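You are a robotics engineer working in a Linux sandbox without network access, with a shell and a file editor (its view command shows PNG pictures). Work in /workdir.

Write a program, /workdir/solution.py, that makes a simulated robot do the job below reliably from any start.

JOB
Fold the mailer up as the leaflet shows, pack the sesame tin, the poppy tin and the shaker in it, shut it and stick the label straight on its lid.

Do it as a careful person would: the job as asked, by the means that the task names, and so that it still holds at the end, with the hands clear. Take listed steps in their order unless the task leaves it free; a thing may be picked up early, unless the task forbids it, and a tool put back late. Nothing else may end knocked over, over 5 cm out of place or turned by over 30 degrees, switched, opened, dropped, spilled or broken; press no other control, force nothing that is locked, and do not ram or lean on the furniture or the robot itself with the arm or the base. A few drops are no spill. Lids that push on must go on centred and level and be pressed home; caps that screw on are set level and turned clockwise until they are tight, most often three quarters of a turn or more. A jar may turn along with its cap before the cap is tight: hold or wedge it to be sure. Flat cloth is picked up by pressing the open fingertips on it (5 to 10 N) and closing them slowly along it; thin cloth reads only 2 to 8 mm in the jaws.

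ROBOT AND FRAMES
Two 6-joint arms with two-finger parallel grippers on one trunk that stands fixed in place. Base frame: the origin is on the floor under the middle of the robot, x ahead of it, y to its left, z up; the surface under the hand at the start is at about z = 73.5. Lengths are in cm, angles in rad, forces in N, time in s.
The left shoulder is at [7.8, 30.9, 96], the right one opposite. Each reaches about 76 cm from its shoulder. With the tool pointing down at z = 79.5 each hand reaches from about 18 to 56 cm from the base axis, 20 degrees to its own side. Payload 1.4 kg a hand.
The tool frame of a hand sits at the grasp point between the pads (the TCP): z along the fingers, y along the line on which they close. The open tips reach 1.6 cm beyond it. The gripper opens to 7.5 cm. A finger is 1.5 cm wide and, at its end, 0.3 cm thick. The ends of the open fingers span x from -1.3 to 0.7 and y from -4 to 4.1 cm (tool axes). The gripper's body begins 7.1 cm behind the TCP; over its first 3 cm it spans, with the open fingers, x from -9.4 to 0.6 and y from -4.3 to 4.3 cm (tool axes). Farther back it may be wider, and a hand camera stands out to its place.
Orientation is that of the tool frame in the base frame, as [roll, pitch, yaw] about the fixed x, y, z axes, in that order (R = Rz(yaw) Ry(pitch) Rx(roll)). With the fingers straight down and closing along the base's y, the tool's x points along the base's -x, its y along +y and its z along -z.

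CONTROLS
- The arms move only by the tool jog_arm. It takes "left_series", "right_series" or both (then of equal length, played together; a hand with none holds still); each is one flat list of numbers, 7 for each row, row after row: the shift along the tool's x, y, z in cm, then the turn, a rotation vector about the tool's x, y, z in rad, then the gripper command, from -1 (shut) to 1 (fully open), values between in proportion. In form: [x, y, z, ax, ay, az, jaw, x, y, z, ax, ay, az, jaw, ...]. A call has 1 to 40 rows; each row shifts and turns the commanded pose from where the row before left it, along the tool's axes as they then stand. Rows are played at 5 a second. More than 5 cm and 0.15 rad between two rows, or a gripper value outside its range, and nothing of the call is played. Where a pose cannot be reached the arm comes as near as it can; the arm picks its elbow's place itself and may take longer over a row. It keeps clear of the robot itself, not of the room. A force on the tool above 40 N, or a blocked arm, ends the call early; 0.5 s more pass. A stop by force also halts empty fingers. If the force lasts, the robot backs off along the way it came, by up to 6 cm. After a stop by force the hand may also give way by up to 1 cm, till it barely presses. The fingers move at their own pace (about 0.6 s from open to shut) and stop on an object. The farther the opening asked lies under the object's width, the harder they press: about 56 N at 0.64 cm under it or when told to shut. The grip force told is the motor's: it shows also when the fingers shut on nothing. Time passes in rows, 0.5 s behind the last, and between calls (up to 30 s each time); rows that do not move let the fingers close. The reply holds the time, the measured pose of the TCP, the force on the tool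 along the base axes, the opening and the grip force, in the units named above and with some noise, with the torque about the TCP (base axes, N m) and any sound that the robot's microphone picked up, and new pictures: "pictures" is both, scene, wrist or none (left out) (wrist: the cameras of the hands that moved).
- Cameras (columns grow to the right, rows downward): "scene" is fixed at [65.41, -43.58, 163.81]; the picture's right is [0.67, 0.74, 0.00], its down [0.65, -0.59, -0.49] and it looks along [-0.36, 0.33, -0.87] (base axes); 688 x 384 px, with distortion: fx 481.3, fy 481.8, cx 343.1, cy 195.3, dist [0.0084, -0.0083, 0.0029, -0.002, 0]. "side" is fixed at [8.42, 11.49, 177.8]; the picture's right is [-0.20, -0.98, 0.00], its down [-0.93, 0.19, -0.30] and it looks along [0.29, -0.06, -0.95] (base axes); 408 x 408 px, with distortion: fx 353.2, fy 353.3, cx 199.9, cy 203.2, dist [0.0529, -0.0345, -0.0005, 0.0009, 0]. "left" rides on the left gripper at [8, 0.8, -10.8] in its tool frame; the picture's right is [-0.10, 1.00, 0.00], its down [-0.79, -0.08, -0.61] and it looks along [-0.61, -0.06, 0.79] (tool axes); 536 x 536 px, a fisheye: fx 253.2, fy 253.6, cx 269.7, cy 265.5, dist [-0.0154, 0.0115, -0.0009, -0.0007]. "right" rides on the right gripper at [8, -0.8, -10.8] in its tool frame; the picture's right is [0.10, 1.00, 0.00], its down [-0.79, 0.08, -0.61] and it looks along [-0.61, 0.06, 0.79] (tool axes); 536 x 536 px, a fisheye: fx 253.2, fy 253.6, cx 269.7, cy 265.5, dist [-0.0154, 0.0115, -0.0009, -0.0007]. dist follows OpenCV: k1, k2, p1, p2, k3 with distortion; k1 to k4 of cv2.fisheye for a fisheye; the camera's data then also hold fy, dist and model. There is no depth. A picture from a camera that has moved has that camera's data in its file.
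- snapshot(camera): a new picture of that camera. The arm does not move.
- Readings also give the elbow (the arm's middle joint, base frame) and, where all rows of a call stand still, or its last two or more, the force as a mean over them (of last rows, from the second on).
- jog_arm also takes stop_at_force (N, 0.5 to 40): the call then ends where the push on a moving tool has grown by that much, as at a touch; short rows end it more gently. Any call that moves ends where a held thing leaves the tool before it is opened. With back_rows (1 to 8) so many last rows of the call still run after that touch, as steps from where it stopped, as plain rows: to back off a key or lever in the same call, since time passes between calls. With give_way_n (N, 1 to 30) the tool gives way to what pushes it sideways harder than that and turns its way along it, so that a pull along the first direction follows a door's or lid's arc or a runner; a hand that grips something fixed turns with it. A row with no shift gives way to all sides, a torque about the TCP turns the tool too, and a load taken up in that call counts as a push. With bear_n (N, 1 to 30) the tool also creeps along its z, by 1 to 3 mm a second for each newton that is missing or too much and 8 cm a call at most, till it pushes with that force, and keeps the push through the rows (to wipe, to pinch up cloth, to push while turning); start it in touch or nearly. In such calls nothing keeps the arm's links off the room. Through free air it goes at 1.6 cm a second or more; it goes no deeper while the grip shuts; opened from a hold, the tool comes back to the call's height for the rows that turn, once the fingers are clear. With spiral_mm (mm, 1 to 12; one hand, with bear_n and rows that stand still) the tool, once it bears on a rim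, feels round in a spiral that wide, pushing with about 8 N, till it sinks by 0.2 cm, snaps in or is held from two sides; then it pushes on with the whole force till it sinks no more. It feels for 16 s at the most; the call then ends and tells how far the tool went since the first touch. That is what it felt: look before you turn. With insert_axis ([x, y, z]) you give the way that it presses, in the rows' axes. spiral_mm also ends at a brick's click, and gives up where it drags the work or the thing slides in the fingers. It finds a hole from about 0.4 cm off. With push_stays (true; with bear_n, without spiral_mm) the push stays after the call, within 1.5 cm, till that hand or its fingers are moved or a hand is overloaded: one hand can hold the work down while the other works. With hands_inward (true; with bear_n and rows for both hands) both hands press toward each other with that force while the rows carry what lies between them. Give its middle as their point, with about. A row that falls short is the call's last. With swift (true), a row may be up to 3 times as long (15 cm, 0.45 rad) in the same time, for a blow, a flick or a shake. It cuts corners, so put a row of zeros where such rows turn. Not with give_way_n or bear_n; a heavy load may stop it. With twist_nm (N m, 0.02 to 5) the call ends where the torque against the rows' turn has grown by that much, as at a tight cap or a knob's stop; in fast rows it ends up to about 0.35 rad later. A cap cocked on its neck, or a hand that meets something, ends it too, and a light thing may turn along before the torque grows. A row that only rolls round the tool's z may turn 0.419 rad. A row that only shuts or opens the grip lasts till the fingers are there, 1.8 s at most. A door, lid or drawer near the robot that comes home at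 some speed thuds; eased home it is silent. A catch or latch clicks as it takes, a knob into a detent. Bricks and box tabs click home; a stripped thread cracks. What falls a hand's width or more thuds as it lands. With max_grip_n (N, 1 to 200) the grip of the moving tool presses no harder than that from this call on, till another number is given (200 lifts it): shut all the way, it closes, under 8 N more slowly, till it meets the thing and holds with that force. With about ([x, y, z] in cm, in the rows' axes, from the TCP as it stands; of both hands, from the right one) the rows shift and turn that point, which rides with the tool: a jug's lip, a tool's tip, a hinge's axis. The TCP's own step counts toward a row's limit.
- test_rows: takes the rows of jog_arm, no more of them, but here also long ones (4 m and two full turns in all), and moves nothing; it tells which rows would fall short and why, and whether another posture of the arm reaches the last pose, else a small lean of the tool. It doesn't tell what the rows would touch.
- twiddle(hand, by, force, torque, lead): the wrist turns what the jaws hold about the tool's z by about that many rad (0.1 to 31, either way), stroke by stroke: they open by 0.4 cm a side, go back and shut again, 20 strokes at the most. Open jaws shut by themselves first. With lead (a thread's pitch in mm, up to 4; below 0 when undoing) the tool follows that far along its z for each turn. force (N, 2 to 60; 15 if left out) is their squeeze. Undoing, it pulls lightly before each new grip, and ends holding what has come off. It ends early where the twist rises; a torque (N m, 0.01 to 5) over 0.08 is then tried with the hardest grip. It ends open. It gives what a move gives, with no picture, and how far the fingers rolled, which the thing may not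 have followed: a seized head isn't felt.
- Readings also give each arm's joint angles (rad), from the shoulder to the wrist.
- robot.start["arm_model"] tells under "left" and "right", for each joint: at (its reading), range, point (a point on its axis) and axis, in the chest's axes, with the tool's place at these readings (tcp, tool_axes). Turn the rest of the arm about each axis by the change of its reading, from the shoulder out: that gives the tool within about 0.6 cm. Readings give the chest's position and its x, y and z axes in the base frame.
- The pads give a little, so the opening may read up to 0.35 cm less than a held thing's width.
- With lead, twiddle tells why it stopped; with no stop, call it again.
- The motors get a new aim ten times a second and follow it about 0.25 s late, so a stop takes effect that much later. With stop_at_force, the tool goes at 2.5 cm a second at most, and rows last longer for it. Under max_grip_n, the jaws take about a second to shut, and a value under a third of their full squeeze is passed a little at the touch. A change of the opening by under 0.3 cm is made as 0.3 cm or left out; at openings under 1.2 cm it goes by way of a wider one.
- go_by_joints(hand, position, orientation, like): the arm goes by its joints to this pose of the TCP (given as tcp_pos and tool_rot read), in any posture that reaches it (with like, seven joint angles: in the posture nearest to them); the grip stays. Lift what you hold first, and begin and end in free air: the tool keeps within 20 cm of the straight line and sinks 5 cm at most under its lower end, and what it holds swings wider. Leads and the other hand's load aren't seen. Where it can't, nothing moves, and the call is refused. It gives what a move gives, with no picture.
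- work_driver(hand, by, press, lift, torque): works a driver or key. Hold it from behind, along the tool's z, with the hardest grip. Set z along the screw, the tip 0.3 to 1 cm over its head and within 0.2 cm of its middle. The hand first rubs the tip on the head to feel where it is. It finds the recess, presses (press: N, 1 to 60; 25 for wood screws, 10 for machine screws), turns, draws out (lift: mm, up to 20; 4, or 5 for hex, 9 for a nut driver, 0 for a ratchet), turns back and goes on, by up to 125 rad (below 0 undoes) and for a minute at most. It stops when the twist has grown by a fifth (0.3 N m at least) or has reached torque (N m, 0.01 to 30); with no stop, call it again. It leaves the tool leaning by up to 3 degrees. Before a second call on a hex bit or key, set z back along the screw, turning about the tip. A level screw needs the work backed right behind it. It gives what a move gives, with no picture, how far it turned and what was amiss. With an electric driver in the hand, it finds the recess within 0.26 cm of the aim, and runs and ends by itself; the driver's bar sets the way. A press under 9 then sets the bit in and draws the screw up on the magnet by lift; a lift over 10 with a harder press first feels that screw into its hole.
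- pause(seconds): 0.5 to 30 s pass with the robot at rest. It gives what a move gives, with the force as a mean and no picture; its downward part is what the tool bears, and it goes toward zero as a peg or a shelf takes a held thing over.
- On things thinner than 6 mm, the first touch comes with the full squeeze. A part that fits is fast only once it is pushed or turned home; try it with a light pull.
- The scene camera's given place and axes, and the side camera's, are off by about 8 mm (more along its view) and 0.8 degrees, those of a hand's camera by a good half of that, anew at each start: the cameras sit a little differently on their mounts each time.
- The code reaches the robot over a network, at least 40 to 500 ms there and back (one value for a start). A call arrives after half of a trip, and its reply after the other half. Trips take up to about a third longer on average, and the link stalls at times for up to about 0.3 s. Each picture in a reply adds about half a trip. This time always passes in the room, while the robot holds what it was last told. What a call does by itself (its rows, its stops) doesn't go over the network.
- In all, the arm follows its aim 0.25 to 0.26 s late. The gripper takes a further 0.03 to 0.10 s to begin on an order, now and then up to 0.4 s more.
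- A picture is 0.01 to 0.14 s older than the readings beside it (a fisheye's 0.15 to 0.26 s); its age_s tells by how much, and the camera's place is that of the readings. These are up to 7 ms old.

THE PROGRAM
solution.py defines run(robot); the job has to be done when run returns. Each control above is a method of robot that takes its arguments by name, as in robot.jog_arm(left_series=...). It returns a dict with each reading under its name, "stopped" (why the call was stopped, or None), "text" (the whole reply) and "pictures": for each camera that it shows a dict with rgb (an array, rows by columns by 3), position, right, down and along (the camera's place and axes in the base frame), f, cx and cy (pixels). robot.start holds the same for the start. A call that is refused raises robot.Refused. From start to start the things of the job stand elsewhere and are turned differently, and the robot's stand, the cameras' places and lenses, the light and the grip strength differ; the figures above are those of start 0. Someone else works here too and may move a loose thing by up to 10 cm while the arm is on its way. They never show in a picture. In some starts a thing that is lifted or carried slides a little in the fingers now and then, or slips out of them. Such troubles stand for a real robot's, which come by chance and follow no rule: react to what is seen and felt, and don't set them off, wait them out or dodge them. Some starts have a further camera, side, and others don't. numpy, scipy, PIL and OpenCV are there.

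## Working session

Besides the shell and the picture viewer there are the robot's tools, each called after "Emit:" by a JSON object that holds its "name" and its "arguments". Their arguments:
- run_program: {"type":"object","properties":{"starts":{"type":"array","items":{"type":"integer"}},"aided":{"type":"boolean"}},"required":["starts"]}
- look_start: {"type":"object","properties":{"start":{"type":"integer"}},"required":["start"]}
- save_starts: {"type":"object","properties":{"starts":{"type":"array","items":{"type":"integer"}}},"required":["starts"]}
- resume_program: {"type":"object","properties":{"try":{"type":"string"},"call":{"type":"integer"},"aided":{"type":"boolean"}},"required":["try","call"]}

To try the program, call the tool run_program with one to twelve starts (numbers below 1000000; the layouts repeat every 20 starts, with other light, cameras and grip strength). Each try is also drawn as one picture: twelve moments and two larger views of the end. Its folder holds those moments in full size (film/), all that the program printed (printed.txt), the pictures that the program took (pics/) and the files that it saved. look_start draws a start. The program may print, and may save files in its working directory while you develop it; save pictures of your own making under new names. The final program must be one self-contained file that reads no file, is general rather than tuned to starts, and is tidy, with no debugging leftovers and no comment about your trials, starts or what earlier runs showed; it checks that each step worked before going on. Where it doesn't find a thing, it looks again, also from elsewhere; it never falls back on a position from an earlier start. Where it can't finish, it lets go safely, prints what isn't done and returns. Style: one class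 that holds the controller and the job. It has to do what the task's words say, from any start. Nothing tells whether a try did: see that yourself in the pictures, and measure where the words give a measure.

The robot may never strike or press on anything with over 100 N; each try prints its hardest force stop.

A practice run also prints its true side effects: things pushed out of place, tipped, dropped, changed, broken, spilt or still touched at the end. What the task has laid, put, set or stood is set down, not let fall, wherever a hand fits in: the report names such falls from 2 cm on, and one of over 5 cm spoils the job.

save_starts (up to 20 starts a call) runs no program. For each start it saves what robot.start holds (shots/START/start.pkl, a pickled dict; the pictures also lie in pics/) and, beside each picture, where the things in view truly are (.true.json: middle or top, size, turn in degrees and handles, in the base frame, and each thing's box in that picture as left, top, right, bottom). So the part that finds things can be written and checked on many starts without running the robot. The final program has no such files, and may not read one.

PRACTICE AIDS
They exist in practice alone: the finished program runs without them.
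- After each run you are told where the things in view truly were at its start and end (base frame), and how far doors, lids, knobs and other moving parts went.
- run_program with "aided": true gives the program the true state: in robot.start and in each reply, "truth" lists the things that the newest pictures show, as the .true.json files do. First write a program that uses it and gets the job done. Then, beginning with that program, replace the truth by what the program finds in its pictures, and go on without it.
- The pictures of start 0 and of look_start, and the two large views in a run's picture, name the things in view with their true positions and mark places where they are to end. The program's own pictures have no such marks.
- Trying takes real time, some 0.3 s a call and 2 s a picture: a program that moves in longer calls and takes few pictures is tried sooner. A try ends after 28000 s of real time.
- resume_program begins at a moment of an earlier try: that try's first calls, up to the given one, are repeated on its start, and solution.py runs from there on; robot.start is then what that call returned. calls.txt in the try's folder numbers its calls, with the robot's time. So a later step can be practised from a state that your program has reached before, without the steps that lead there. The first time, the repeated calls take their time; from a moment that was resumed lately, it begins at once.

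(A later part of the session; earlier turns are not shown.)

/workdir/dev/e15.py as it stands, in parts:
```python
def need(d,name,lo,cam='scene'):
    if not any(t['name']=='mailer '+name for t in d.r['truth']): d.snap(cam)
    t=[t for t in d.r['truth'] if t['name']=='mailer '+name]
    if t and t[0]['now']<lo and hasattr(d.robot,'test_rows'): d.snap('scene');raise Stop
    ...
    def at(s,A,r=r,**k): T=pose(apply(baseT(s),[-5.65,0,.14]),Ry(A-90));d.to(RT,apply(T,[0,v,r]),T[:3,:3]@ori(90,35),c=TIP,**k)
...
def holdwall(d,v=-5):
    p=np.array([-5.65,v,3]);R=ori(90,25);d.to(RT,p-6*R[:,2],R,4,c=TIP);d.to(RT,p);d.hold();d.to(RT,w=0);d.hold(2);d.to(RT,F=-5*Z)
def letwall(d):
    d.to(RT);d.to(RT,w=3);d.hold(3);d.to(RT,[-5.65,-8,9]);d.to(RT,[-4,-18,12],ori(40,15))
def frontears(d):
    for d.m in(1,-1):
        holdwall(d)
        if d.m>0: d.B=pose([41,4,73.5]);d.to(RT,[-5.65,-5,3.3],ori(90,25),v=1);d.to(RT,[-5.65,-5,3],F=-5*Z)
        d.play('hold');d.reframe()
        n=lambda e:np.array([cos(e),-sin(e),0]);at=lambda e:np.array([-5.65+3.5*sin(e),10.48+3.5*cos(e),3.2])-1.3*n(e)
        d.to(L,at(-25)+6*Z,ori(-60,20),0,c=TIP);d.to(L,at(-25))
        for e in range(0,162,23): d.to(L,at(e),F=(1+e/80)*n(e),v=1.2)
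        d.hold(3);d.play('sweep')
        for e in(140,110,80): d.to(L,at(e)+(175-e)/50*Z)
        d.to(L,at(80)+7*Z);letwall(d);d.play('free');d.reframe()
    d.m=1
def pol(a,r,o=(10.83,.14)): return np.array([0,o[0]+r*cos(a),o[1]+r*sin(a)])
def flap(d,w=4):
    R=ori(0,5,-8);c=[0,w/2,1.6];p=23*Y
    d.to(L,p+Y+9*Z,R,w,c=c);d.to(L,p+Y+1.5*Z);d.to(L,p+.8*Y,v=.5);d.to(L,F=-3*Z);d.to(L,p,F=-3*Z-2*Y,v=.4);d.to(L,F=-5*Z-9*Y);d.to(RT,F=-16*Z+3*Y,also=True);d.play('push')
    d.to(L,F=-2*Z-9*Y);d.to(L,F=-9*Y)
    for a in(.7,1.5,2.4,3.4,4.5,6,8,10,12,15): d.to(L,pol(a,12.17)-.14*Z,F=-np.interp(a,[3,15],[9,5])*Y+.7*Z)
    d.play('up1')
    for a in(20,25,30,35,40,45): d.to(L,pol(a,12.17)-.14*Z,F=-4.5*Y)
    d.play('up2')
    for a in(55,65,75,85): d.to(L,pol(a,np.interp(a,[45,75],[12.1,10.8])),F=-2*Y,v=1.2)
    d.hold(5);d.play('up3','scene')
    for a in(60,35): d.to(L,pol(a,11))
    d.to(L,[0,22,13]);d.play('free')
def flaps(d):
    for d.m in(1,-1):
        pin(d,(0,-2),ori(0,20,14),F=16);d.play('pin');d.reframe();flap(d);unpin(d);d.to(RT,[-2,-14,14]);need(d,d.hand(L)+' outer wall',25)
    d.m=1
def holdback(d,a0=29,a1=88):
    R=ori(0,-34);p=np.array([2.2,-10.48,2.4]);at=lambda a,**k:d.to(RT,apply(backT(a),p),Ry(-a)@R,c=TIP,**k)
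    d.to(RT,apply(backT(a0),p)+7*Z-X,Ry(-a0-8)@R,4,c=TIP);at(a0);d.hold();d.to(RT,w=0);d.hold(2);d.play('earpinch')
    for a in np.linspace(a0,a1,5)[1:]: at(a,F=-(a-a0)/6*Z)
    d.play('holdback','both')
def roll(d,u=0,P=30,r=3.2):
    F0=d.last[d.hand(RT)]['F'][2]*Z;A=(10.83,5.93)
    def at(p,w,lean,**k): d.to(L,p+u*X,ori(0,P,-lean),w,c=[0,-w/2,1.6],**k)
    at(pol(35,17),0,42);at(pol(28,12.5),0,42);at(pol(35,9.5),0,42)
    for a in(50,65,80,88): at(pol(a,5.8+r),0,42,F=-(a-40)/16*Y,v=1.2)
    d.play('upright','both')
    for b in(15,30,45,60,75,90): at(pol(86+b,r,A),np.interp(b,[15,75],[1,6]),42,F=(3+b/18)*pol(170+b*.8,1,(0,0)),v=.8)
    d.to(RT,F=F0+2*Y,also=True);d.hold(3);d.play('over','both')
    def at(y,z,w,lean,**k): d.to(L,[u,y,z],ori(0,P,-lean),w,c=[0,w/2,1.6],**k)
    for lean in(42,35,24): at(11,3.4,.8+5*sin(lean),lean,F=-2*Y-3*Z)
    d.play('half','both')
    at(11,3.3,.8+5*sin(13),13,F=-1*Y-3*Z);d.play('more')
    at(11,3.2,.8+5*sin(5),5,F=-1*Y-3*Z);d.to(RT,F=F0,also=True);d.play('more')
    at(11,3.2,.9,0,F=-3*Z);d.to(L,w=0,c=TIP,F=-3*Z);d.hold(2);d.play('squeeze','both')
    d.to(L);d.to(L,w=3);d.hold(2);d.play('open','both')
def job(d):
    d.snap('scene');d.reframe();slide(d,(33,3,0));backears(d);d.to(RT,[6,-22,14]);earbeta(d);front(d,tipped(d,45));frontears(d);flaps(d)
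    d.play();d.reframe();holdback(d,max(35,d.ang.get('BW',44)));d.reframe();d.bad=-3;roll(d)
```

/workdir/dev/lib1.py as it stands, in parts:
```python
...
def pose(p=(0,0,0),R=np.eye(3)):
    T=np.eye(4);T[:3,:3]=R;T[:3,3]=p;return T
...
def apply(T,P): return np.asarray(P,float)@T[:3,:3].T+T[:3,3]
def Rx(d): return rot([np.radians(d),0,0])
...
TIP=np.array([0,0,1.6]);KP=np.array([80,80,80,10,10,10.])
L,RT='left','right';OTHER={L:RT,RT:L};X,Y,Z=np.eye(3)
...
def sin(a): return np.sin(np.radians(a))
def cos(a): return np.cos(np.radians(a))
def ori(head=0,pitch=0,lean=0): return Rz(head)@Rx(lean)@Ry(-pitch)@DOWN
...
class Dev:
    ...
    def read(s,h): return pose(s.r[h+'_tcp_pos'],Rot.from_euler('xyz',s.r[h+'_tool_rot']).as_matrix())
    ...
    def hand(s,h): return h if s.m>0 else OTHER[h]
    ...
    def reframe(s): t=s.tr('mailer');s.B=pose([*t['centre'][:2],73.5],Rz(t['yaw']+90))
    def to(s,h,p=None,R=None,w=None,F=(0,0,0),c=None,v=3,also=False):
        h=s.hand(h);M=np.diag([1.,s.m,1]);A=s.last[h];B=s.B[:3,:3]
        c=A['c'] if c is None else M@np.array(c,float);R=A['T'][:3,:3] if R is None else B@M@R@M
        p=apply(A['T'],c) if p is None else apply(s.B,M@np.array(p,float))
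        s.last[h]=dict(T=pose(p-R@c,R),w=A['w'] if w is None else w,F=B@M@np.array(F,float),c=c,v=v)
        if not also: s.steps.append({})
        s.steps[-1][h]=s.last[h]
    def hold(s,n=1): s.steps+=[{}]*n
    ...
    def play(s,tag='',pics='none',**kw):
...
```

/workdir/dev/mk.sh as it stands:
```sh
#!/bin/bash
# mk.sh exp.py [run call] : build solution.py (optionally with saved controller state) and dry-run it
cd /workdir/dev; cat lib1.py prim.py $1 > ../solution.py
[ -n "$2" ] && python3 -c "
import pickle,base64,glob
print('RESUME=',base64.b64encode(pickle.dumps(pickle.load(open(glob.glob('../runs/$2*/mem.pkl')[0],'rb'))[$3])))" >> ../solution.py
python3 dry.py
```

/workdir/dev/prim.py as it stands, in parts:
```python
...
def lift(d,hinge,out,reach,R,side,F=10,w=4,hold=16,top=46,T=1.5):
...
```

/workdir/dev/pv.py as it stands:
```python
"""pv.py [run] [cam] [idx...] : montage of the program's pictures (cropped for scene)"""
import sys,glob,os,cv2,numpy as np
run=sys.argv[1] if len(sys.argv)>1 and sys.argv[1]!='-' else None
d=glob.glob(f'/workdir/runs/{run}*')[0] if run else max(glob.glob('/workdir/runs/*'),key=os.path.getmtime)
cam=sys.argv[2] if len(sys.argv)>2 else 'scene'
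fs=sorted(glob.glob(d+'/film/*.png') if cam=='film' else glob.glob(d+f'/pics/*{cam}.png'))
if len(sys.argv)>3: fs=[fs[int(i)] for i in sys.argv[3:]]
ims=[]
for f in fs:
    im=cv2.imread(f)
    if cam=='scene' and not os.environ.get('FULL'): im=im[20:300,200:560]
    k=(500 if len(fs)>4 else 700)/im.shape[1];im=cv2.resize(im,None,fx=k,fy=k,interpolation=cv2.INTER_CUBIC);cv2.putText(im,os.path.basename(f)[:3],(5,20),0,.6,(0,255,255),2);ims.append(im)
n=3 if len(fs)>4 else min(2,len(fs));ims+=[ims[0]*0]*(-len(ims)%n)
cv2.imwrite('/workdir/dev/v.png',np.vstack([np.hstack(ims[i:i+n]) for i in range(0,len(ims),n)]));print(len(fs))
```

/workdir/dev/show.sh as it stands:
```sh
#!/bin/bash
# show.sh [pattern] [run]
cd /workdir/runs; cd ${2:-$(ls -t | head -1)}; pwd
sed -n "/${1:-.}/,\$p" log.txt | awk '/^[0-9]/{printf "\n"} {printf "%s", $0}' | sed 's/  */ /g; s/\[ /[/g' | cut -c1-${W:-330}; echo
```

Emit:
{"name": "resume_program", "arguments": {"try": "019_start16", "call": 8, "aided": true}}

```text
start 16: the program ran to its end; ended at 241 s after 64 calls; force stops 0; side effects: gift box right back ear is still touched; gift box right front ear is still touched; gift box left front ear is still touched; picture: runs/039_start16/film.png
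truly, at the start (base frame, cm): mailer middle [28.3, -1.7, 73.6], turned -89.0 degrees; sesame tin middle [66.3, 25.2, 74.7], turned -146.0 degrees; mailer inside top [28.7, -1.7, 73.8], turned -89.0 degrees; poppy tin middle [54.9, 18.0, 74.7], turned -46.0 degrees; shaker middle [45.6, 27.9, 75.2], turned 151.0 degrees; label middle [48.3, -29.9, 81.0], turned -102.0 degrees; mailer left inner wall middle [27.8, 18.5, 73.6], turned to 0.0 degrees (shut 90.0, open 0.0); mailer left wall top middle [27.9, 15.3, 73.6], turned to 0.0 degrees (shut 90.0, open 0.0); mailer left back ear middle [36.4, 11.5, 73.6], turned to 0.0 degrees (shut 90.0, open 0.0); mailer left outer wall middle [28.0, 12.1, 73.6], turned to 0.0 degrees (shut 90.0, open 0.0); mailer left lid wing middle [45.0, 10.5, 73.6], turned to 0.0 degrees (shut 90.0, open 0.0); mailer right outer wall middle [28.6, -15.4, 73.6], turned to 0.0 degrees (shut 90.0, open 0.0); mailer right front ear middle [20.2, -14.9, 73.6], turned to -0.0 degrees (shut 90.0, open 0.0); mailer front wall middle [19.8, -1.9, 73.6], turned to -0.0 degrees (shut 90.0, open 0.0); mailer right wall top middle [28.7, -18.7, 73.6], turned to 0.0 degrees (shut 90.0, open 0.0); mailer left front ear middle [19.6, 11.1, 73.6], turned to -0.0 degrees (shut 90.0, open 0.0)
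truly, at the end (base frame, cm): mailer middle [39.4, 3.5, 73.6], turned -90.0 degrees; sesame tin middle [66.3, 25.2, 74.7], turned -146.0 degrees; mailer inside top [39.8, 3.5, 73.8], turned -90.0 degrees; poppy tin middle [54.1, 37.3, 74.7], turned -22.0 degrees; shaker middle [47.3, 41.2, 75.2], turned 170.0 degrees; label middle [48.3, -29.9, 81.0], turned -102.0 degrees; mailer right back ear middle [42.8, -7.0, 76.5], turned to 88.0 degrees (shut 90.0, open 0.0); mailer left front ear middle [35.9, 15.3, 76.4], turned to 57.5 degrees (shut 90.0, open 0.0); mailer left back ear middle [42.7, 14.1, 76.5], turned to 88.6 degrees (shut 90.0, open 0.0); mailer right outer wall middle [39.5, -10.2, 73.7], turned to 0.0 degrees (shut 90.0, open 0.0); mailer left outer wall middle [39.4, 17.3, 73.7], turned to 0.0 degrees (shut 90.0, open 0.0); mailer right front ear middle [36.3, -7.6, 76.4], turned to 75.2 degrees (shut 90.0, open 0.0); mailer right wall top middle [39.5, -13.5, 73.7], turned to 0.1 degrees (shut 90.0, open 0.0); mailer left wall top middle [39.4, 20.5, 73.7], turned to 0.2 degrees (shut 90.0, open 0.0); mailer right lid wing middle [45.7, -8.3, 85.0], turned to 0.1 degrees (shut 90.0, open 0.0); mailer left lid wing middle [45.6, 15.4, 85.0], turned to 0.1 degrees (shut 90.0, open 0.0)
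truly, parts that move: mailer left inner wall turns from 90 (shut) to 0 (open) degrees: 0 at the start, -0.6 to 8.2 on the way, 0 at the end; mailer left wall top turns from 90 (shut) to 0 (open) degrees: 0 at the start, -0.5 to 8.8 on the way, 0.2 at the end; mailer left back ear turns from 90 (shut) to 0 (open) degrees: 0 at the start, 0 to 172 on the way, 88.6 at the end; mailer left outer wall turns from 90 (shut) to 0 (open) degrees: 0 at the start, 0 to 7.6 on the way, 0 at the end; mailer left lid wing turns from 90 (shut) to 0 (open) degrees: 0 at the start, 0 to 0.1 on the way, 0.1 at the end; mailer right outer wall turns from 90 (shut) to 0 (open) degrees: 0 at the start, 0 to 8.1 on the way, 0 at the end; mailer right front ear turns from 90 (shut) to 0 (open) degrees: -0 at the start, -34.4 to 146 on the way, 75.2 at the end; mailer front wall turns from 90 (shut) to 0 (open) degrees: -0 at the start, -0 to 150.7 on the way, 88.2 at the end
```

```bash
cd /workdir/dev; ./show.sh | sed 's/ [lr] \[[^]]*\] e \[[^]]*\] F \[[^]]*\] w [0-9.]*//g' | head -36; ./show.sh | tail -n +37
```

```text
/workdir/runs/039_start16

9 snap scene 
10 press t 32 M=[37.7,4.0,73.6]-1/0
11 drag t 34 M=[34.0,3.4,73.6]-1/0
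12 drag t 35 M=[34.0,3.3,73.6]-1/0
13 drag t 36 M=[33.7,3.4,73.6]0/0
14 up t 37 M=[33.7,3.4,73.7]0/0
15 pin t 41 
16 push t 46 
17 up t 50 LBE=9ang 61 -1.4
18 push t 53 
19 up t 58 LBE=62ang 51 -1.3
20 push t 60 LBE=20
21 up t 65 LBE=69ang 54 -1.6
22 flat ear t 69 LBE=172
23 free t 71 LBE=90
24 pin t 76 
25 push t 79 LBE=89
26 up t 83 RBE=6ang 50 -1.2
27 push t 86 
28 up t 91 RBE=44ang 37 -0.3
29 flat ear t 95 RBE=172
30 free t 96 RBE=89
31 pinch t 102 LBE=90 M=[33.6,3.1,73.7]0/0
32 earbeta t 110 BW=80 FW=1 LBE=87 M=[33.0,3.3,73.6]1/0
33 free t 114 BW=38 LBE=90 M=[35.0,3.1,77.1]0/37
34 pushed t 121 BW=68 M=[37.4,3.1,78.9]0/68
35 grab t 123 BW=69 FW=18 M=[37.4,3.2,79.0]0/69
36 over t 131 BW=92 FW=9 M=[42.2,3.5,79.3]0/92
37 down t 133 BW=44 FW=84 LBE=89 LOW=1 M=[34.6,3.6,73.7]1/0
38 roll t 137 BW=38 FW=138 LFE=-4 LOW=0 M=[35.0,4.3,73.6]0/0 RFE=-4
39 take t 141 FW=139 LFE=-6 M=[35.3,4.3,73.7]0/0 RFE=-6
40 out t 142 FW=143 LFE=-12 M=[35.4,4.3,73.6]1/0 RFE=-12
41 press t 147 FW=151 LFE=-34 RFE=-34
42 free t 150 FW=88 LFE=-14 M=[35.8,4.4,73.7]-1/0 RFE=-14
43 hold t 155 r [-6.2 -5.4 2.7] e [-0.6 -0.4 -0.3] F [1 2 6] w 0.2 BW=39 FW=91 M=[40.1,4.1,73.6]0/0
44 sweep t 160 l [-3.7 9. 3. ] e [-0.4 1.4 -0.2] F [6 3 2] w 0.0 LFE=145 M=[40.1,4.1,73.6]1/0
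45 free t 165 l [-2.5 12.6 10. ] e [-0.1 0.2 -0.2] F [0 -1 -1] w 0.0 r [-4.2 -18.1 12. ] e [-0.2 -0.1 -0. ] F [-6 -1 -2] w 3.0 FW=88 LFE=77 M=[40.1,4.1,73.7]1/0
46 hold t 169 l [-6. 5.1 2.7] e [-0.4 0.1 -0.3] F [-1 1 5] w 0.2 BW=40 FW=90 M=[39.5,4.0,73.6]1/0
47 sweep t 174 r [-3.5 -8.7 3.1] e [-0.3 -1.1 -0.1] F [4 -4 2] w 0.0 FW=91 RFE=146
48 free t 180 l [-4. 18. 12.] e [-0. -0. -0.] F [3 -2 -1] w 3.0 r [-2.7 -12.6 10.1] e [-0.3 -0.2 -0.1] F [0 1 0] w 0.0 FW=88 RFE=77
49 pin t 184 r [-0.6 -2.2 0.5] e [-0.6 -0.2 0.2] F [-3 -3 22] w 0.0 
50 push t 188 l [-0.3 23.1 -0.1] e [-0.3 0.1 -0.1] F [-3 10 6] w 4.2 r [-0.6 -2.1 0.5] e [-0.6 -0.1 0.3] F [0 -5 21] w 0.0 
51 up1 t 191 l [-0.3 22.5 3.3] e [-0.3 -0.1 0.1] F [0 6 0] w 4.1 LIW=8 LOW=8 LWT=9
52 up2 t 193 l [0.2 17.3 8.9] e [0.2 -2.2 0.2] F [-1 0 -2] w 4.1 LIW=-1 LOW=1 LWT=0
53 up3 t 196 l [0.2 10.5 10.8] e [0.2 -1.3 -0.1] F [-2 1 1] w 4.1 
54 free t 198 l [0.1 22. 13.1] e [0.1 -0. 0.1] F [0 -1 -2] w 4.1 
55 snap scene 
56 pin t 204 l [-0.5 1.9 0.3] e [-0.5 -0.1 -0. ] F [0 1 20] w 0.0 r [-2.2 -14.5 13.7] e [-0.2 -0.5 -0.3] F [2 2 0] w 0.0 M=[39.6,4.0,73.6]1/0
57 push t 208 l [-0.4 1.9 0.3] e [-0.3 -0.1 0. ] F [-2 4 20] w 0.0 r [-0.3 -22.7 0. ] e [-0.3 0.3 0. ] F [-6 -12 7] w 4.0 
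58 up1 t 211 r [-0.2 -22.3 3.3] e [-0.2 0.3 0.1] F [1 -4 -1] w 4.0 RIW=7 ROW=8 RWT=8
59 up2 t 213 r [0.4 -17.3 8.8] e [0.4 2.1 0.2] F [-8 -3 -1] w 3.9 RIW=0 ROW=0 RWT=0
60 up3 t 216 r [-0. -10.5 10.9] e [-0. 1.3 0. ] F [-2 -1 -1] w 3.9 LOW=0
61 free t 218 r [-0.2 -22.3 12.9] e [-0.2 -0.3 -0.1] F [7 2 -1] w 3.9 
62 snap scene 
63 t 221 l [-2.3 14. 13.8] e [-0.3 -0. -0.2] F [3 -3 -2] w 0.0 M=[39.6,4.0,73.7]1/0
64 earpinch t 224 r [5.7 -10.7 3.3] e [-0.1 -0.2 -0.1] F [0 1 2] w 0.2 M=[39.5,3.7,73.7]1/0 RBE=90
65 holdback t 226 r [3.1 -10.6 2.3] e [-0.2 -0.1 -0.1] F [4 2 10] w 0.2 BW=87 M=[39.7,3.6,73.7]-1/0 RBE=87 RFE=76
66 upright t 231 l [-0.8 10. 9.6] e [-0.8 -1.2 0.5] F [-3 1 3] w 0.0 M=[39.7,3.6,73.6]-1/0
67 over t 234 l [-0.1 6.1 8.3] e [-0.1 -1.5 2.1] F [-2 1 15] w 5.9 r [3.3 -10.1 2.2] e [-0.3 -0.1 -0.2] F [1 -2 8] w 0.2 LFE=74
68 half t 236 l [-0.4 10.2 3.5] e [-0.4 -0.8 0.1] F [1 1 1] w 2.8 LFE=71 M=[39.4,3.5,73.6]0/0 RBE=88
69 more t 237 l [-0.8 10.7 3.1] e [-0.8 -0.3 -0.2] F [-6 5 2] w 1.9 LFE=63
70 more t 238 l [-0.9 10.7 2.6] e [-0.9 -0.3 -0.6] F [-2 2 2] w 1.2 r [3.3 -10. 2.3] e [-0.3 -0. -0.2] F [3 1 8] w 0.2 LFE=59 RFE=75
71 squeeze t 239 l [-1.2 10.9 2.4] e [-1.2 0.4 -0.8] F [-1 1 1] w 0.0 LFE=56 LIW=0
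72 open t 241 l [-0.4 10.7 2.8] e [-0.4 0.1 -0.4] F [0 0 -1] w 3.0 LFE=58
```

```bash
cd /workdir/dev; python3 - <<'EOF'
s=open('e15.py').read()
s=s.replace("for e in range(0,162,23): d.to(L,at(e),F=(1+e/80)*n(e),v=1.2)\n        d.hold(3);d.play('sweep')","for e in range(0,176,25): d.to(L,at(e),F=(1+e/60)*n(e),v=1.2)\n        d.play('sweep')")
a=s.index('def flap(');b=s.index('def flaps(')
s=s[:a]+'''def flap(d,w=3):
    lift(d,(0,16.9),(0,1),6.1,ori(0,5,-8),1,F=9,top=42,T=1)
    c=[0,w/2,1.6];d.to(L,[0,23.8,.2],ori(0,5,-28),w,c=c);d.to(L,[0,21.8,.3],v=1);d.play('under')
    for a in(10,25,40,55,70,85,98): d.to(L,pol(a,10.6),ori(0,5,-np.interp(a,[20,90],[28,15])),F=1.5*pol(a+90,1,(0,0)),v=1.5)
    d.hold(5);d.play('up3','scene')
    for a in(70,45): d.to(L,pol(a,11))
    d.to(L,[0,22,13]);d.play('free')
'''+s[b:]
s=s[:s.index('def job')]+'''def job(d):
    d.reframe();frontears(d);flaps(d)
    d.play();d.reframe();holdback(d,max(35,d.ang.get('BW',44)));d.reframe();d.bad=-3;roll(d)
'''
open('e15.py','w').write(s)
EOF
./mk.sh e15.py 039 42
```

```text
44 sweep body-body:1.1
47 sweep finger-finger:1.0 body-body:0.9
calls 28 time 96
```

Emit:
{"name": "resume_program", "arguments": {"try": "039_start16", "call": 42, "aided": true}}

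```text
start 16: the program ran to its end; ended at 247 s after 29 calls; force stops 0; side effects: gift box right back ear is still touched; gift box left inner is still touched; picture: runs/040_start16/film.png
truly, at the start (base frame, cm): mailer middle [28.3, -1.7, 73.6], turned -89.0 degrees; sesame tin middle [66.3, 25.2, 74.7], turned -146.0 degrees; mailer inside top [28.7, -1.7, 73.8], turned -89.0 degrees; poppy tin middle [54.9, 18.0, 74.7], turned -46.0 degrees; shaker middle [45.6, 27.9, 75.2], turned 151.0 degrees; label middle [48.3, -29.9, 81.0], turned -102.0 degrees; mailer left inner wall middle [27.8, 18.5, 73.6], turned to 0.0 degrees (shut 90.0, open 0.0); mailer left wall top middle [27.9, 15.3, 73.6], turned to 0.0 degrees (shut 90.0, open 0.0); mailer left back ear middle [36.4, 11.5, 73.6], turned to 0.0 degrees (shut 90.0, open 0.0); mailer left outer wall middle [28.0, 12.1, 73.6], turned to 0.0 degrees (shut 90.0, open 0.0); mailer left lid wing middle [45.0, 10.5, 73.6], turned to 0.0 degrees (shut 90.0, open 0.0); mailer right outer wall middle [28.6, -15.4, 73.6], turned to 0.0 degrees (shut 90.0, open 0.0); mailer right front ear middle [20.2, -14.9, 73.6], turned to -0.0 degrees (shut 90.0, open 0.0); mailer front wall middle [19.8, -1.9, 73.6], turned to -0.0 degrees (shut 90.0, open 0.0); mailer right wall top middle [28.7, -18.7, 73.6], turned to 0.0 degrees (shut 90.0, open 0.0); mailer left front ear middle [19.6, 11.1, 73.6], turned to -0.0 degrees (shut 90.0, open 0.0)
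truly, at the end (base frame, cm): mailer middle [40.7, 3.6, 73.6], turned -99.0 degrees; sesame tin middle [66.3, 25.2, 74.7], turned -146.0 degrees; mailer inside top [41.1, 3.5, 73.8], turned -99.0 degrees; poppy tin middle [54.1, 37.3, 74.7], turned -22.0 degrees; shaker middle [47.3, 41.2, 75.2], turned 170.0 degrees; label middle [48.3, -29.9, 81.0], turned -102.0 degrees; mailer right back ear middle [42.2, -7.7, 76.5], turned to 80.8 degrees (shut 90.0, open 0.0); mailer left inner wall middle [42.0, 11.7, 77.3], turned to 37.3 degrees (shut 90.0, open 0.0); mailer left wall top middle [42.4, 13.9, 79.4], turned to 99.1 degrees (shut 90.0, open 0.0); mailer right outer wall middle [38.5, -10.0, 73.7], turned to 0.5 degrees (shut 90.0, open 0.0); mailer left outer wall middle [42.4, 14.3, 76.6], turned to 90.0 degrees (shut 90.0, open 0.0); mailer left front ear middle [39.1, 14.5, 76.6], turned to 89.6 degrees (shut 90.0, open 0.0); mailer right front ear middle [35.5, -7.0, 76.6], turned to 71.1 degrees (shut 90.0, open 0.0); mailer left back ear middle [45.6, 13.5, 76.5], turned to 89.6 degrees (shut 90.0, open 0.0); mailer right wall top middle [38.0, -13.2, 73.7], turned to -0.3 degrees (shut 90.0, open 0.0); mailer right lid wing middle [44.9, -9.1, 85.0], turned to 0.1 degrees (shut 90.0, open 0.0)
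truly, parts that move: mailer left inner wall turns from 90 (shut) to 0 (open) degrees: 0 at the start, 0 to 37.3 on the way, 37.3 at the end; mailer left wall top turns from 90 (shut) to 0 (open) degrees: 0 at the start, 0 to 99.7 on the way, 99.1 at the end; mailer left back ear turns from 90 (shut) to 0 (open) degrees: 0 at the start, 0 to 172 on the way, 89.6 at the end; mailer left outer wall turns from 90 (shut) to 0 (open) degrees: 0 at the start, 0 to 90.6 on the way, 90 at the end; mailer left lid wing turns from 90 (shut) to 0 (open) degrees: 0 at the start, 0 to 0.1 on the way, 0.1 at the end; mailer right outer wall turns from 90 (shut) to 0 (open) degrees: 0 at the start, 0 to 5.4 on the way, 0.5 at the end; mailer right front ear turns from 90 (shut) to 0 (open) degrees: -0 at the start, -34.4 to 146.2 on the way, 71.1 at the end; mailer front wall turns from 90 (shut) to 0 (open) degrees: -0 at the start, -0 to 150.7 on the way, 81.3 at the end
```

```bash
cd /workdir/dev; ./show.sh | sed 's/ [lr] \[[^]]*\] e \[[^]]*\] F \[[^]]*\] w [0-9.]*//g' | head -9; ./show.sh | tail -n +10
```

```text
/workdir/runs/040_start16

43 hold t 155 BW=39 FW=91 M=[40.2,4.1,73.6]0/0
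44 sweep t 160 LFE=144 M=[40.0,3.9,73.6]2/0
45 free t 165 FW=88 LFE=76 M=[40.2,3.9,73.6]1/0
46 hold t 168 BW=40 FW=91 M=[39.6,3.8,73.6]1/0
47 sweep t 173 M=[39.1,3.6,73.7]-2/0 RFE=146
48 free t 179 FW=88 M=[39.3,3.7,73.7]0/0 RFE=76
49 pin t 183 M=[39.4,3.7,73.6]0/0
50 push t 187 l [-0.3 23.1 -0.1] e [-0.3 0.1 -0.1] F [2 11 6] w 4.2 r [-0.7 -2.1 0.5] e [-0.6 -0.1 0.2] F [-2 -5 19] w 0.0 
51 up t 192 l [-0.3 21.8 3.8] e [-0.3 0.3 -0.3] F [1 6 1] w 3.9 LIW=19 LWT=22ang 39 0.1
52 under t 194 l [-0.2 22.6 -0. ] e [-0.2 0.8 -0.3] F [-2 3 0] w 3.0 r [-0.7 -2.2 0.5] e [-0.6 -0.2 0.2] F [0 0 21] w 0.0 LIW=4 LWT=6
53 up3 t 198 l [-0.1 8.8 10.6] e [-0.1 -0.5 -0.1] F [-2 2 0] w 3.0 FW=81 LBE=93 LFE=90 LIW=11 LOW=90 LWT=14
54 free t 200 l [0.1 22.2 13.1] e [0.1 0.2 0.1] F [6 -1 -2] w 3.0 LFE=77 LIW=6 LOW=44 LWT=8
55 pin t 207 l [-0.5 2. 0.3] e [-0.5 0. 0. ] F [1 -1 18] w 0.0 r [-2.2 -14.3 13.9] e [-0.2 -0.3 -0.1] F [1 1 0] w 0.0 LBE=90
56 push t 210 l [-0.5 2. 0.3] e [-0.5 -0. 0.1] F [1 3 18] w 0.0 r [-0.2 -22.7 0. ] e [-0.2 0.3 0. ] F [-5 -12 9] w 4.0 LBE=89
57 up t 215 r [-0.2 -21.9 3.8] e [-0.2 -0.4 -0.3] F [2 -5 0] w 4.0 RIW=13 ROW=5 RWT=13ang 36 0.4
58 under t 217 l [-0.5 2. 0.3] e [-0.5 -0. -0. ] F [0 0 17] w 0.0 r [-0.4 -23. 1.8] e [-0.4 -1.2 1.5] F [-9 -6 16] w 2.9 LWT=7 RIW=0 ROW=0 RWT=0
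59 up3 t 222 r [-0.1 -8.6 10.7] e [-0.1 0.7 0. ] F [-2 -1 -1] w 3.0 
60 free t 224 r [-0.1 -22.3 12.9] e [-0.1 -0.3 -0.1] F [-2 1 -5] w 3.0 
61 snap scene 
62 t 226 l [-2.4 14. 13.8] e [-0.4 -0. -0.2] F [2 -2 -3] w 0.0 M=[39.4,3.7,73.7]0/0
63 earpinch t 230 r [5.8 -10.7 3.3] e [0. -0.3 -0.1] F [-2 -1 1] w 0.2 M=[39.4,3.3,73.7]0/0 RBE=90
64 holdback t 232 r [3.2 -10.8 2.4] e [-0.1 -0.4 -0. ] F [3 -1 16] w 0.2 BW=87 M=[39.8,3.2,73.7]-3/0 RBE=86 RFE=74
65 upright t 236 l [-0.7 10.3 9.4] e [-0.7 -0.8 0.2] F [0 3 1] w 0.0 LBE=90 LFE=90 LIW=7 LOW=90 LWT=10 M=[39.9,3.2,73.7]-4/0 RBE=85 RFE=73
66 over t 240 l [-1.1 5.7 10.4] e [-1.1 -1.9 4.2] F [-9 10 27] w 5.8 r [3.3 -10.4 2.3] e [-0.1 -0.6 -0.2] F [0 -5 10] w 0.2 LBE=93 LWT=89 M=[40.0,3.0,73.6]-5/0 RFE=72
67 half t 241 l [-0.2 9.3 6. ] e [-0.2 -1.7 2.6] F [-9 10 22] w 2.8 LIW=11 LOW=91 LWT=93 M=[40.1,2.9,73.6]-5/0
68 more t 242 l [-0.2 9.1 5.8] e [-0.2 -1.9 2.5] F [-10 6 23] w 1.9 LIW=19 LOW=90 LWT=96 M=[40.2,2.8,73.6]-5/0
69 more t 243 l [0.1 9. 5.5] e [0.1 -2. 2.3] F [-10 4 21] w 1.2 r [3.4 -10.6 2.3] e [-0.1 -0.8 -0.1] F [4 0 8] w 0.2 LBE=92 LIW=27 LWT=99 RFE=71
70 squeeze t 245 l [0.2 9.2 5.4] e [0.2 -1.4 2.2] F [-8 2 18] w 0.0 LBE=91 LIW=35 LWT=100 M=[40.2,2.8,73.6]-6/0
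71 open t 247 l [1.5 7.9 5.2] e [1.5 -2.6 2. ] F [-2 -2 7] w 2.9 LBE=90 LIW=37 LWT=99 M=[40.7,3.6,73.6]-9/0 RBE=81
```

```bash
cd /workdir/dev; python3 - <<'EOF'
s=open('e15.py').read()
a=s.index('def frontears(');b=s.index('def holdback(')
s=s[:a]+'''def frontears(d):
    for d.m in(-1,1):
        holdwall(d)
        if d.m<0: d.B=pose([40,8,73.5]);d.to(RT,[-5.65,-5,3.3],ori(90,25),v=1);d.to(RT,[-5.65,-5,3],F=-5*Z)
        d.play('hold');d.reframe()
        n=lambda e:np.array([cos(e),-sin(e),0]);at=lambda e:np.array([-5.65+3.5*sin(e),10.48+3.5*cos(e),3.2])-1.3*n(e)
        d.to(L,at(-25)+6*Z,ori(-60,20),0,c=TIP);d.to(L,at(-25))
        for e in range(0,176,25): d.to(L,at(e),F=(1+e/40)*n(e),v=1.2)
        d.hold(8);d.play('sweep')
        for e in(140,110,80): d.to(L,at(e)+(175-e)/50*Z)
        d.to(L,at(80)+7*Z)
        if d.m>0: d.to(L,[-6,30,24],ori(0,10));d.play('up');d.reframe();rock(d)
        letwall(d);d.play('free');d.reframe()
    d.m=1
def pol(a,r,o=(10.83,.14)): return np.array([0,o[0]+r*cos(a),o[1]+r*sin(a)])
def rock(d,top=45):
    for s in(1,-1):
        def at(a,**k): T=pose([0,s*10.83,0],Rx(-s*a))@pose([0,-s*10.83,0]);d.to(RT,apply(T,[-5.65,-5,3]),T[:3,:3]@ori(90,25),**k)
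        for a in np.linspace(0,top,4)[1:]: at(a)
        d.hold(10);d.play('rock','scene')
        for a in np.linspace(top,0,4)[1:]: at(a)
'''+s[b:]
a=s.index('def roll(')
s=s[:a]+'''def roll(d,u=0,P=30,r=3.2):
    F0=d.last[d.hand(RT)]['F'][2]*Z;A=(10.83,5.93)
    def at(p,w,lean,P=P,**k): d.to(L,p+u*X,ori(0,P,-lean),w,c=[0,-w/2,1.6],**k)
    at(pol(42,19),0,22,10);at(pol(7,13.3),0,22,10);at(pol(8,11.2),0,28,10,v=1)
    for a in(20,35,50,65,80,88): at(pol(a,np.interp(a,[10,65],[11,5.8+r])),np.interp(a,[40,80],[0,6.5]),np.interp(a,[10,50],[28,45]),np.interp(a,[10,50],[10,P]),F=-a/50*Y,v=1.2)
    d.play('upright','both');need(d,d.hand(L)+' outer wall',70)
    for b in(15,30,45,60,75,90): at(pol(86+b,r,A),6.5,45,F=(1.5+b/45)*pol(175+b,1,(0,0)),v=.8)
    d.hold(3);d.play('over','both')
    def at(y,z,w,lean,**k): d.to(L,[u,y,z],ori(0,P,-lean),w,c=[0,w/2,1.6],**k)
    for lean in(42,35,24): at(11,3.4,.8+5*sin(lean),lean,F=-1*Y-2*Z)
    d.play('half','both')
    at(11,3.3,.8+5*sin(13),13,F=-2*Z);d.play('more')
    at(11,3.2,.8+5*sin(5),5,F=-2*Z);d.play('more')
    at(11,3.2,.9,0,F=-2*Z);d.to(L,w=0,c=TIP,F=-2*Z);d.hold(2);d.play('squeeze','both')
    d.to(L);d.to(L,w=3);d.hold(2);d.play('open','both')
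def job(d):
    d.to(L,[-4,18,12],ori(0,15));d.to(RT,[-4,-18,12],ori(0,15),also=True);frontears(d)
    holdback(d,max(35,d.ang.get('BW',44)));d.reframe();d.bad=-3;roll(d)
'''
open('e16.py','w').write(s)
EOF
./mk.sh e16.py 039 42
```

```text
50 rock t 41  LIMIT right [ 1.1  1.3  0.2  1.9  1.7 -0.5]
51 rock t 47  LIMIT right [ 1.   1.3  0.2  1.8  1.7 -0.5]
45 sweep finger-finger:1.2 body-body:0.3
51 rock rcam-table:0.9
calls 19 time 75
```

```bash
cd /workdir/dev; python3 - <<'EOF'
s=open('e16.py').read()
s=s.replace("        if d.m>0: d.to(L,[-6,30,24],ori(0,10));d.play('up');d.reframe();rock(d)","        d.to(L,[-6,30,20],ori(0,10));d.play('up');d.reframe();rock(d)")
a=s.index('def rock(');b=s.index('def holdback(')
s=s[:a]+'''def rock(d,top=45):
    def at(a,**k): T=pose([0,-10.83,0],Rx(a))@pose([0,10.83,0]);d.to(RT,apply(T,[-5.65,-5,2.6]),T[:3,:3]@ori(90,5),**k)
    d.to(RT,w=2);d.hold();at(0);d.to(RT,w=0);d.hold(2)
    for a in np.linspace(0,top,4)[1:]: at(a,F=-2*Z)
    d.hold(10);d.play('rock','scene')
    for a in np.linspace(top,0,4)[1:]: at(a)
'''+s[b:]
open('e16.py','w').write(s)
EOF
./mk.sh e16.py 039 42
```

```text
45 sweep finger-finger:1.2 body-body:0.3
calls 20 time 83
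```

Emit:
{"name": "resume_program", "arguments": {"try": "039_start16", "call": 42, "aided": true}}

```text
start 16: the program ran to its end; ended at 223 s after 15 calls; force stops 0; side effects: gift box right front ear is still touched; gift box right back ear is still touched; picture: runs/041_start16/film.png
truly, at the start (base frame, cm): mailer middle [28.3, -1.7, 73.6], turned -89.0 degrees; sesame tin middle [66.3, 25.2, 74.7], turned -146.0 degrees; mailer inside top [28.7, -1.7, 73.8], turned -89.0 degrees; poppy tin middle [54.9, 18.0, 74.7], turned -46.0 degrees; shaker middle [45.6, 27.9, 75.2], turned 151.0 degrees; label middle [48.3, -29.9, 81.0], turned -102.0 degrees; mailer left inner wall middle [27.8, 18.5, 73.6], turned to 0.0 degrees (shut 90.0, open 0.0); mailer left wall top middle [27.9, 15.3, 73.6], turned to 0.0 degrees (shut 90.0, open 0.0); mailer left back ear middle [36.4, 11.5, 73.6], turned to 0.0 degrees (shut 90.0, open 0.0); mailer left outer wall middle [28.0, 12.1, 73.6], turned to 0.0 degrees (shut 90.0, open 0.0); mailer left lid wing middle [45.0, 10.5, 73.6], turned to 0.0 degrees (shut 90.0, open 0.0); mailer right outer wall middle [28.6, -15.4, 73.6], turned to 0.0 degrees (shut 90.0, open 0.0); mailer right front ear middle [20.2, -14.9, 73.6], turned to -0.0 degrees (shut 90.0, open 0.0); mailer front wall middle [19.8, -1.9, 73.6], turned to -0.0 degrees (shut 90.0, open 0.0); mailer right wall top middle [28.7, -18.7, 73.6], turned to 0.0 degrees (shut 90.0, open 0.0); mailer left front ear middle [19.6, 11.1, 73.6], turned to -0.0 degrees (shut 90.0, open 0.0)
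truly, at the end (base frame, cm): mailer middle [38.5, 6.8, 73.9], turned -91.0 degrees; sesame tin middle [66.3, 25.2, 74.7], turned -146.0 degrees; mailer inside top [38.9, 6.7, 74.0], turned -91.0 degrees; poppy tin middle [54.1, 37.3, 74.7], turned -22.0 degrees; shaker middle [47.3, 41.2, 75.2], turned 170.0 degrees; label middle [48.3, -29.9, 81.0], turned -102.0 degrees; mailer right back ear middle [41.7, -3.8, 76.9], turned to 89.2 degrees (shut 90.0, open 0.0); mailer right outer wall middle [38.3, -6.9, 74.7], turned to 18.3 degrees (shut 90.0, open 0.0); mailer right front ear middle [35.0, -3.5, 76.6], turned to 94.9 degrees (shut 90.0, open 0.0); mailer left front ear middle [35.3, 17.6, 76.6], turned to 81.5 degrees (shut 90.0, open 0.0); mailer right wall top middle [38.2, -9.9, 75.8], turned to 1.1 degrees (shut 90.0, open 0.0); mailer left back ear middle [41.9, 17.2, 77.0], turned to 88.8 degrees (shut 90.0, open 0.0); mailer left outer wall middle [38.7, 20.5, 74.1], turned to 3.7 degrees (shut 90.0, open 0.0); mailer left wall top middle [38.7, 23.7, 74.3], turned to 0.7 degrees (shut 90.0, open 0.0); mailer left lid wing middle [44.9, 18.5, 85.4], turned to 0.1 degrees (shut 90.0, open 0.0); mailer right inner wall middle [38.1, -12.9, 76.8], turned to 0.2 degrees (shut 90.0, open 0.0)
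truly, parts that move: mailer left inner wall turns from 90 (shut) to 0 (open) degrees: 0 at the start, 0 to 7.4 on the way, 0.9 at the end; mailer left wall top turns from 90 (shut) to 0 (open) degrees: 0 at the start, 0 to 8.3 on the way, 0.7 at the end; mailer left back ear turns from 90 (shut) to 0 (open) degrees: 0 at the start, 0 to 89.3 on the way, 88.8 at the end; mailer left outer wall turns from 90 (shut) to 0 (open) degrees: 0 at the start, 0 to 18.5 on the way, 3.7 at the end; mailer left lid wing turns from 90 (shut) to 0 (open) degrees: 0 at the start, 0 to 0.1 on the way, 0.1 at the end; mailer right outer wall turns from 90 (shut) to 0 (open) degrees: 0 at the start, 0 to 41.8 on the way, 18.3 at the end; mailer right front ear turns from 90 (shut) to 0 (open) degrees: -0 at the start, -14.1 to 171.3 on the way, 94.9 at the end; mailer front wall turns from 90 (shut) to 0 (open) degrees: -0 at the start, -0 to 91.6 on the way, 88.2 at the end
```

```bash
cd /workdir/dev; ./show.sh; python3 pv.py - scene 0 1 -4 -3 -2 -1
```

```text
/workdir/runs/041_start16

43 hold t 159 l [-8.5 3.5 2.8] e [-0.7 0.1 -0.4] F [-6 1 1] w 0.2 r [-9.4 -22. 11.7] e [-0.4 -0.3 -0.3] F [-1 -1 0] w 2.5 BW=40 FW=92 M=[36.8,6.3,73.7]-1/0
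44 hold t 161 l [-6.3 5.2 2.7] e [-0.6 0.2 -0.3] F [0 -1 6] w 0.2 r [-9.4 -22. 11.7] e [-0.4 -0.3 -0.3] F [0 0 -1] w 2.5 FW=91 M=[39.1,7.9,73.7]-1/0
45 sweep t 168 r [-4.2 -8.2 3.3] e [-0.1 -1.1 0.1] F [7 -1 4] w 0.0 M=[38.8,7.9,73.7]-2/0 RFE=171
46 up t 172 r [-6.1 -30.1 19.9] e [-0.1 -0.1 -0.1] F [0 1 -3] w 0.0 FW=92 M=[38.9,7.9,73.6]-2/0 RFE=95
47 rock t 178 l [-4.4 8.8 6.7] e [1.3 0.2 0.7] F [0 -1 9] w 0.2 FW=87 LFE=-37 LIW=7 LOW=18 LWT=8 M=[40.1,10.9,81.4]-4/34 RFE=94
48 free t 184 l [-4.2 17.8 11.8] e [-0.2 -0.2 -0.2] F [-4 1 -1] w 3.0 FW=88 LFE=-17 LIW=1 LOW=5 LWT=1 M=[39.4,6.7,73.6]-3/0
49 hold t 189 r [-5.8 -5.1 2.9] e [-0.1 -0.1 -0.1] F [2 2 7] w 0.2 FW=90 M=[39.2,6.7,73.6]-3/0
50 sweep t 196 l [-4.8 9.2 3. ] e [-0.7 2.1 -0.2] F [7 5 4] w 0.0 LFE=147 LOW=3 M=[38.7,6.8,73.7]0/0
51 up t 199 l [-6.2 29.9 19.9] e [-0.2 -0.1 -0.1] F [-5 -2 -3] w 0.0 LFE=82 M=[38.8,6.8,73.6]-1/0
52 rock t 206 r [-6. -9.1 5.4] e [-0.3 -0.6 -0.5] F [2 2 -1] w 0.2 M=[38.1,3.0,81.2]0/43 RBE=88 ROW=42 RWT=1
53 free t 212 r [-4.3 -18.4 11.7] e [-0.3 -0.4 -0.3] F [2 1 -5] w 3.0 FW=88 M=[38.6,6.9,73.7]-1/0 ROW=18
54 earpinch t 215 r [5.6 -10.5 3.4] e [-0.2 -0.1 0. ] F [-3 -2 1] w 0.2 L=-1 M=[38.7,6.6,73.7]-1/0 RBE=90
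55 holdback t 218 r [3.1 -10.1 2.5] e [-0.2 0.4 0.1] F [1 2 14] w 0.2 BW=85 M=[38.6,6.7,73.8]-1/2 RBE=89 RFE=95
56 upright t 223 l [-0.8 10.5 9.3] e [-0.8 -0.6 0.1] F [-4 1 1] w 6.5 LOW=4 M=[38.5,6.8,73.9]-1/2
57 snap scene 

6
```

View /workdir/dev/v.png

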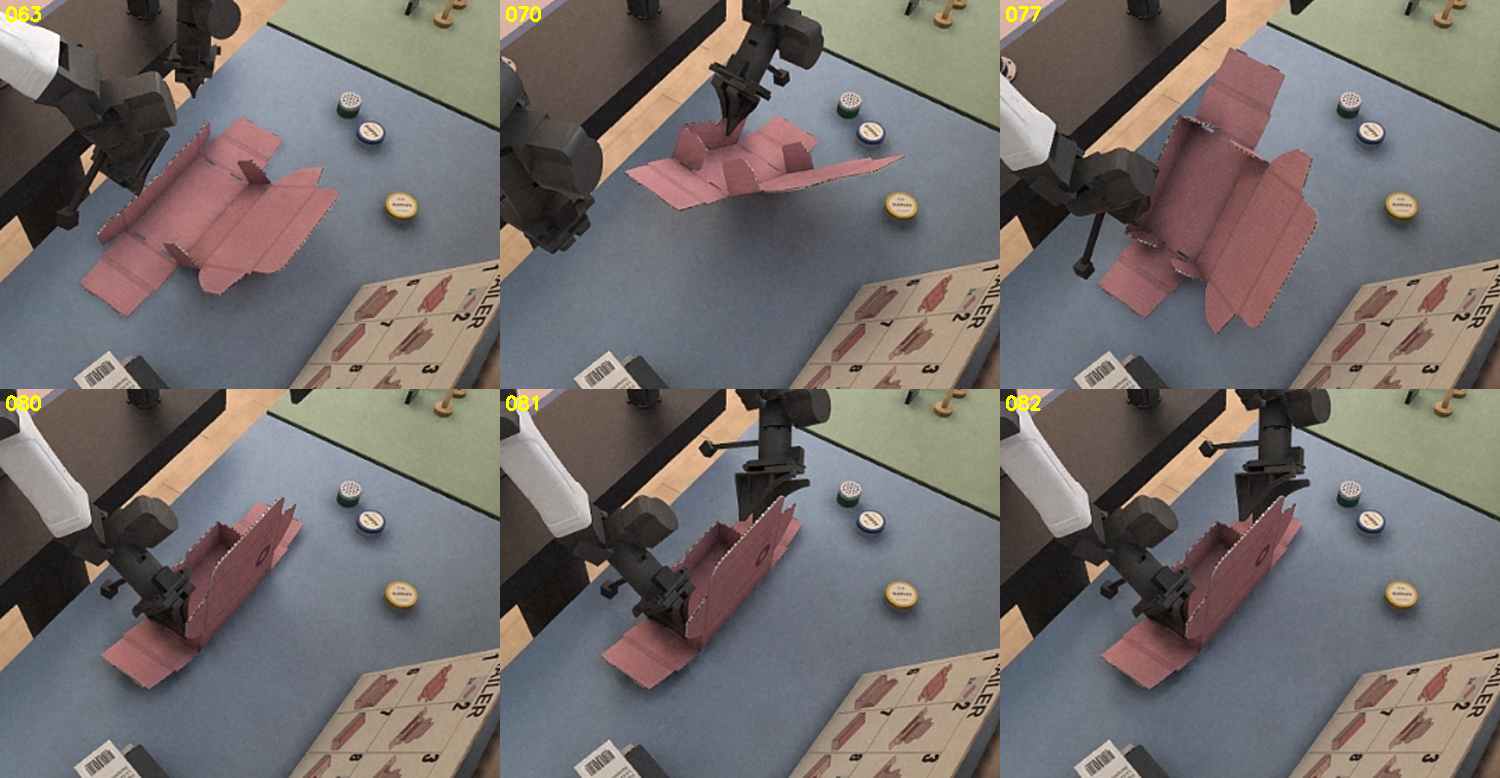

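```bash
cd /workdir/dev; sed '/^def job/,$d' e16.py > e17.py; cat >> e17.py <<'EOF'
def job(d):
    d.m=-1;d.reframe();holdback(d,40);d.reframe();d.bad=-3;roll(d)
EOF
./mk.sh e17.py 041 53
```

```text
calls 9 time 23
```

Emit:
{"name": "resume_program", "arguments": {"try": "041_start16", "call": 53, "aided": true}}

```text
start 16: the program ran to its end; ended at 235 s after 9 calls; force stops 0; side effects: gift box left back ear is still touched; gift box right inner is still touched; gift box left front ear is still touched; picture: runs/042_start16/film.png
truly, at the start (base frame, cm): mailer middle [28.3, -1.7, 73.6], turned -89.0 degrees; sesame tin middle [66.3, 25.2, 74.7], turned -146.0 degrees; mailer inside top [28.7, -1.7, 73.8], turned -89.0 degrees; poppy tin middle [54.9, 18.0, 74.7], turned -46.0 degrees; shaker middle [45.6, 27.9, 75.2], turned 151.0 degrees; label middle [48.3, -29.9, 81.0], turned -102.0 degrees; mailer left inner wall middle [27.8, 18.5, 73.6], turned to 0.0 degrees (shut 90.0, open 0.0); mailer left wall top middle [27.9, 15.3, 73.6], turned to 0.0 degrees (shut 90.0, open 0.0); mailer left back ear middle [36.4, 11.5, 73.6], turned to 0.0 degrees (shut 90.0, open 0.0); mailer left outer wall middle [28.0, 12.1, 73.6], turned to 0.0 degrees (shut 90.0, open 0.0); mailer left lid wing middle [45.0, 10.5, 73.6], turned to 0.0 degrees (shut 90.0, open 0.0); mailer right outer wall middle [28.6, -15.4, 73.6], turned to 0.0 degrees (shut 90.0, open 0.0); mailer right front ear middle [20.2, -14.9, 73.6], turned to -0.0 degrees (shut 90.0, open 0.0); mailer front wall middle [19.8, -1.9, 73.6], turned to -0.0 degrees (shut 90.0, open 0.0); mailer right wall top middle [28.7, -18.7, 73.6], turned to 0.0 degrees (shut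 90.0, open 0.0); mailer left front ear middle [19.6, 11.1, 73.6], turned to -0.0 degrees (shut 90.0, open 0.0)
truly, at the end (base frame, cm): mailer middle [39.1, 6.9, 73.7], turned -89.0 degrees; sesame tin middle [66.3, 25.2, 74.7], turned -146.0 degrees; mailer inside top [39.5, 6.9, 73.8], turned -89.0 degrees; poppy tin middle [54.1, 37.3, 74.7], turned -22.0 degrees; shaker middle [47.3, 41.2, 75.2], turned 170.0 degrees; label middle [48.3, -29.9, 81.0], turned -102.0 degrees; mailer left back ear middle [42.2, 17.6, 76.5], turned to 87.2 degrees (shut 90.0, open 0.0); mailer right wall top middle [39.2, -3.7, 79.4], turned to 98.0 degrees (shut 90.0, open 0.0); mailer right outer wall middle [39.2, -4.0, 76.6], turned to 88.8 degrees (shut 90.0, open 0.0); mailer right inner wall middle [39.2, -2.1, 76.8], turned to 57.1 degrees (shut 90.0, open 0.0); mailer right front ear middle [35.9, -3.6, 76.5], turned to 89.4 degrees (shut 90.0, open 0.0); mailer left outer wall middle [38.9, 20.7, 73.9], turned to 3.6 degrees (shut 90.0, open 0.0); mailer left front ear middle [35.6, 17.8, 76.5], turned to 80.5 degrees (shut 90.0, open 0.0); mailer left wall top middle [38.8, 23.9, 74.1], turned to 0.8 degrees (shut 90.0, open 0.0); mailer left lid wing middle [45.0, 18.8, 85.1], turned to 0.1 degrees (shut 90.0, open 0.0); mailer left inner wall middle [38.8, 27.1, 74.4], turned to 0.9 degrees (shut 90.0, open 0.0)
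truly, parts that move: mailer left inner wall turns from 90 (shut) to 0 (open) degrees: 0 at the start, 0 to 7.4 on the way, 0.9 at the end; mailer left wall top turns from 90 (shut) to 0 (open) degrees: 0 at the start, 0 to 8.3 on the way, 0.8 at the end; mailer left back ear turns from 90 (shut) to 0 (open) degrees: 0 at the start, 0 to 89.8 on the way, 87.2 at the end; mailer left outer wall turns from 90 (shut) to 0 (open) degrees: 0 at the start, 0 to 18.5 on the way, 3.6 at the end; mailer left lid wing turns from 90 (shut) to 0 (open) degrees: 0 at the start, 0 to 0.1 on the way, 0.1 at the end; mailer right outer wall turns from 90 (shut) to 0 (open) degrees: 0 at the start, 0 to 90.3 on the way, 88.8 at the end; mailer right front ear turns from 90 (shut) to 0 (open) degrees: -0 at the start, -14.1 to 171.3 on the way, 89.4 at the end; mailer front wall turns from 90 (shut) to 0 (open) degrees: -0 at the start, -0 to 91.6 on the way, 88.1 at the end
```

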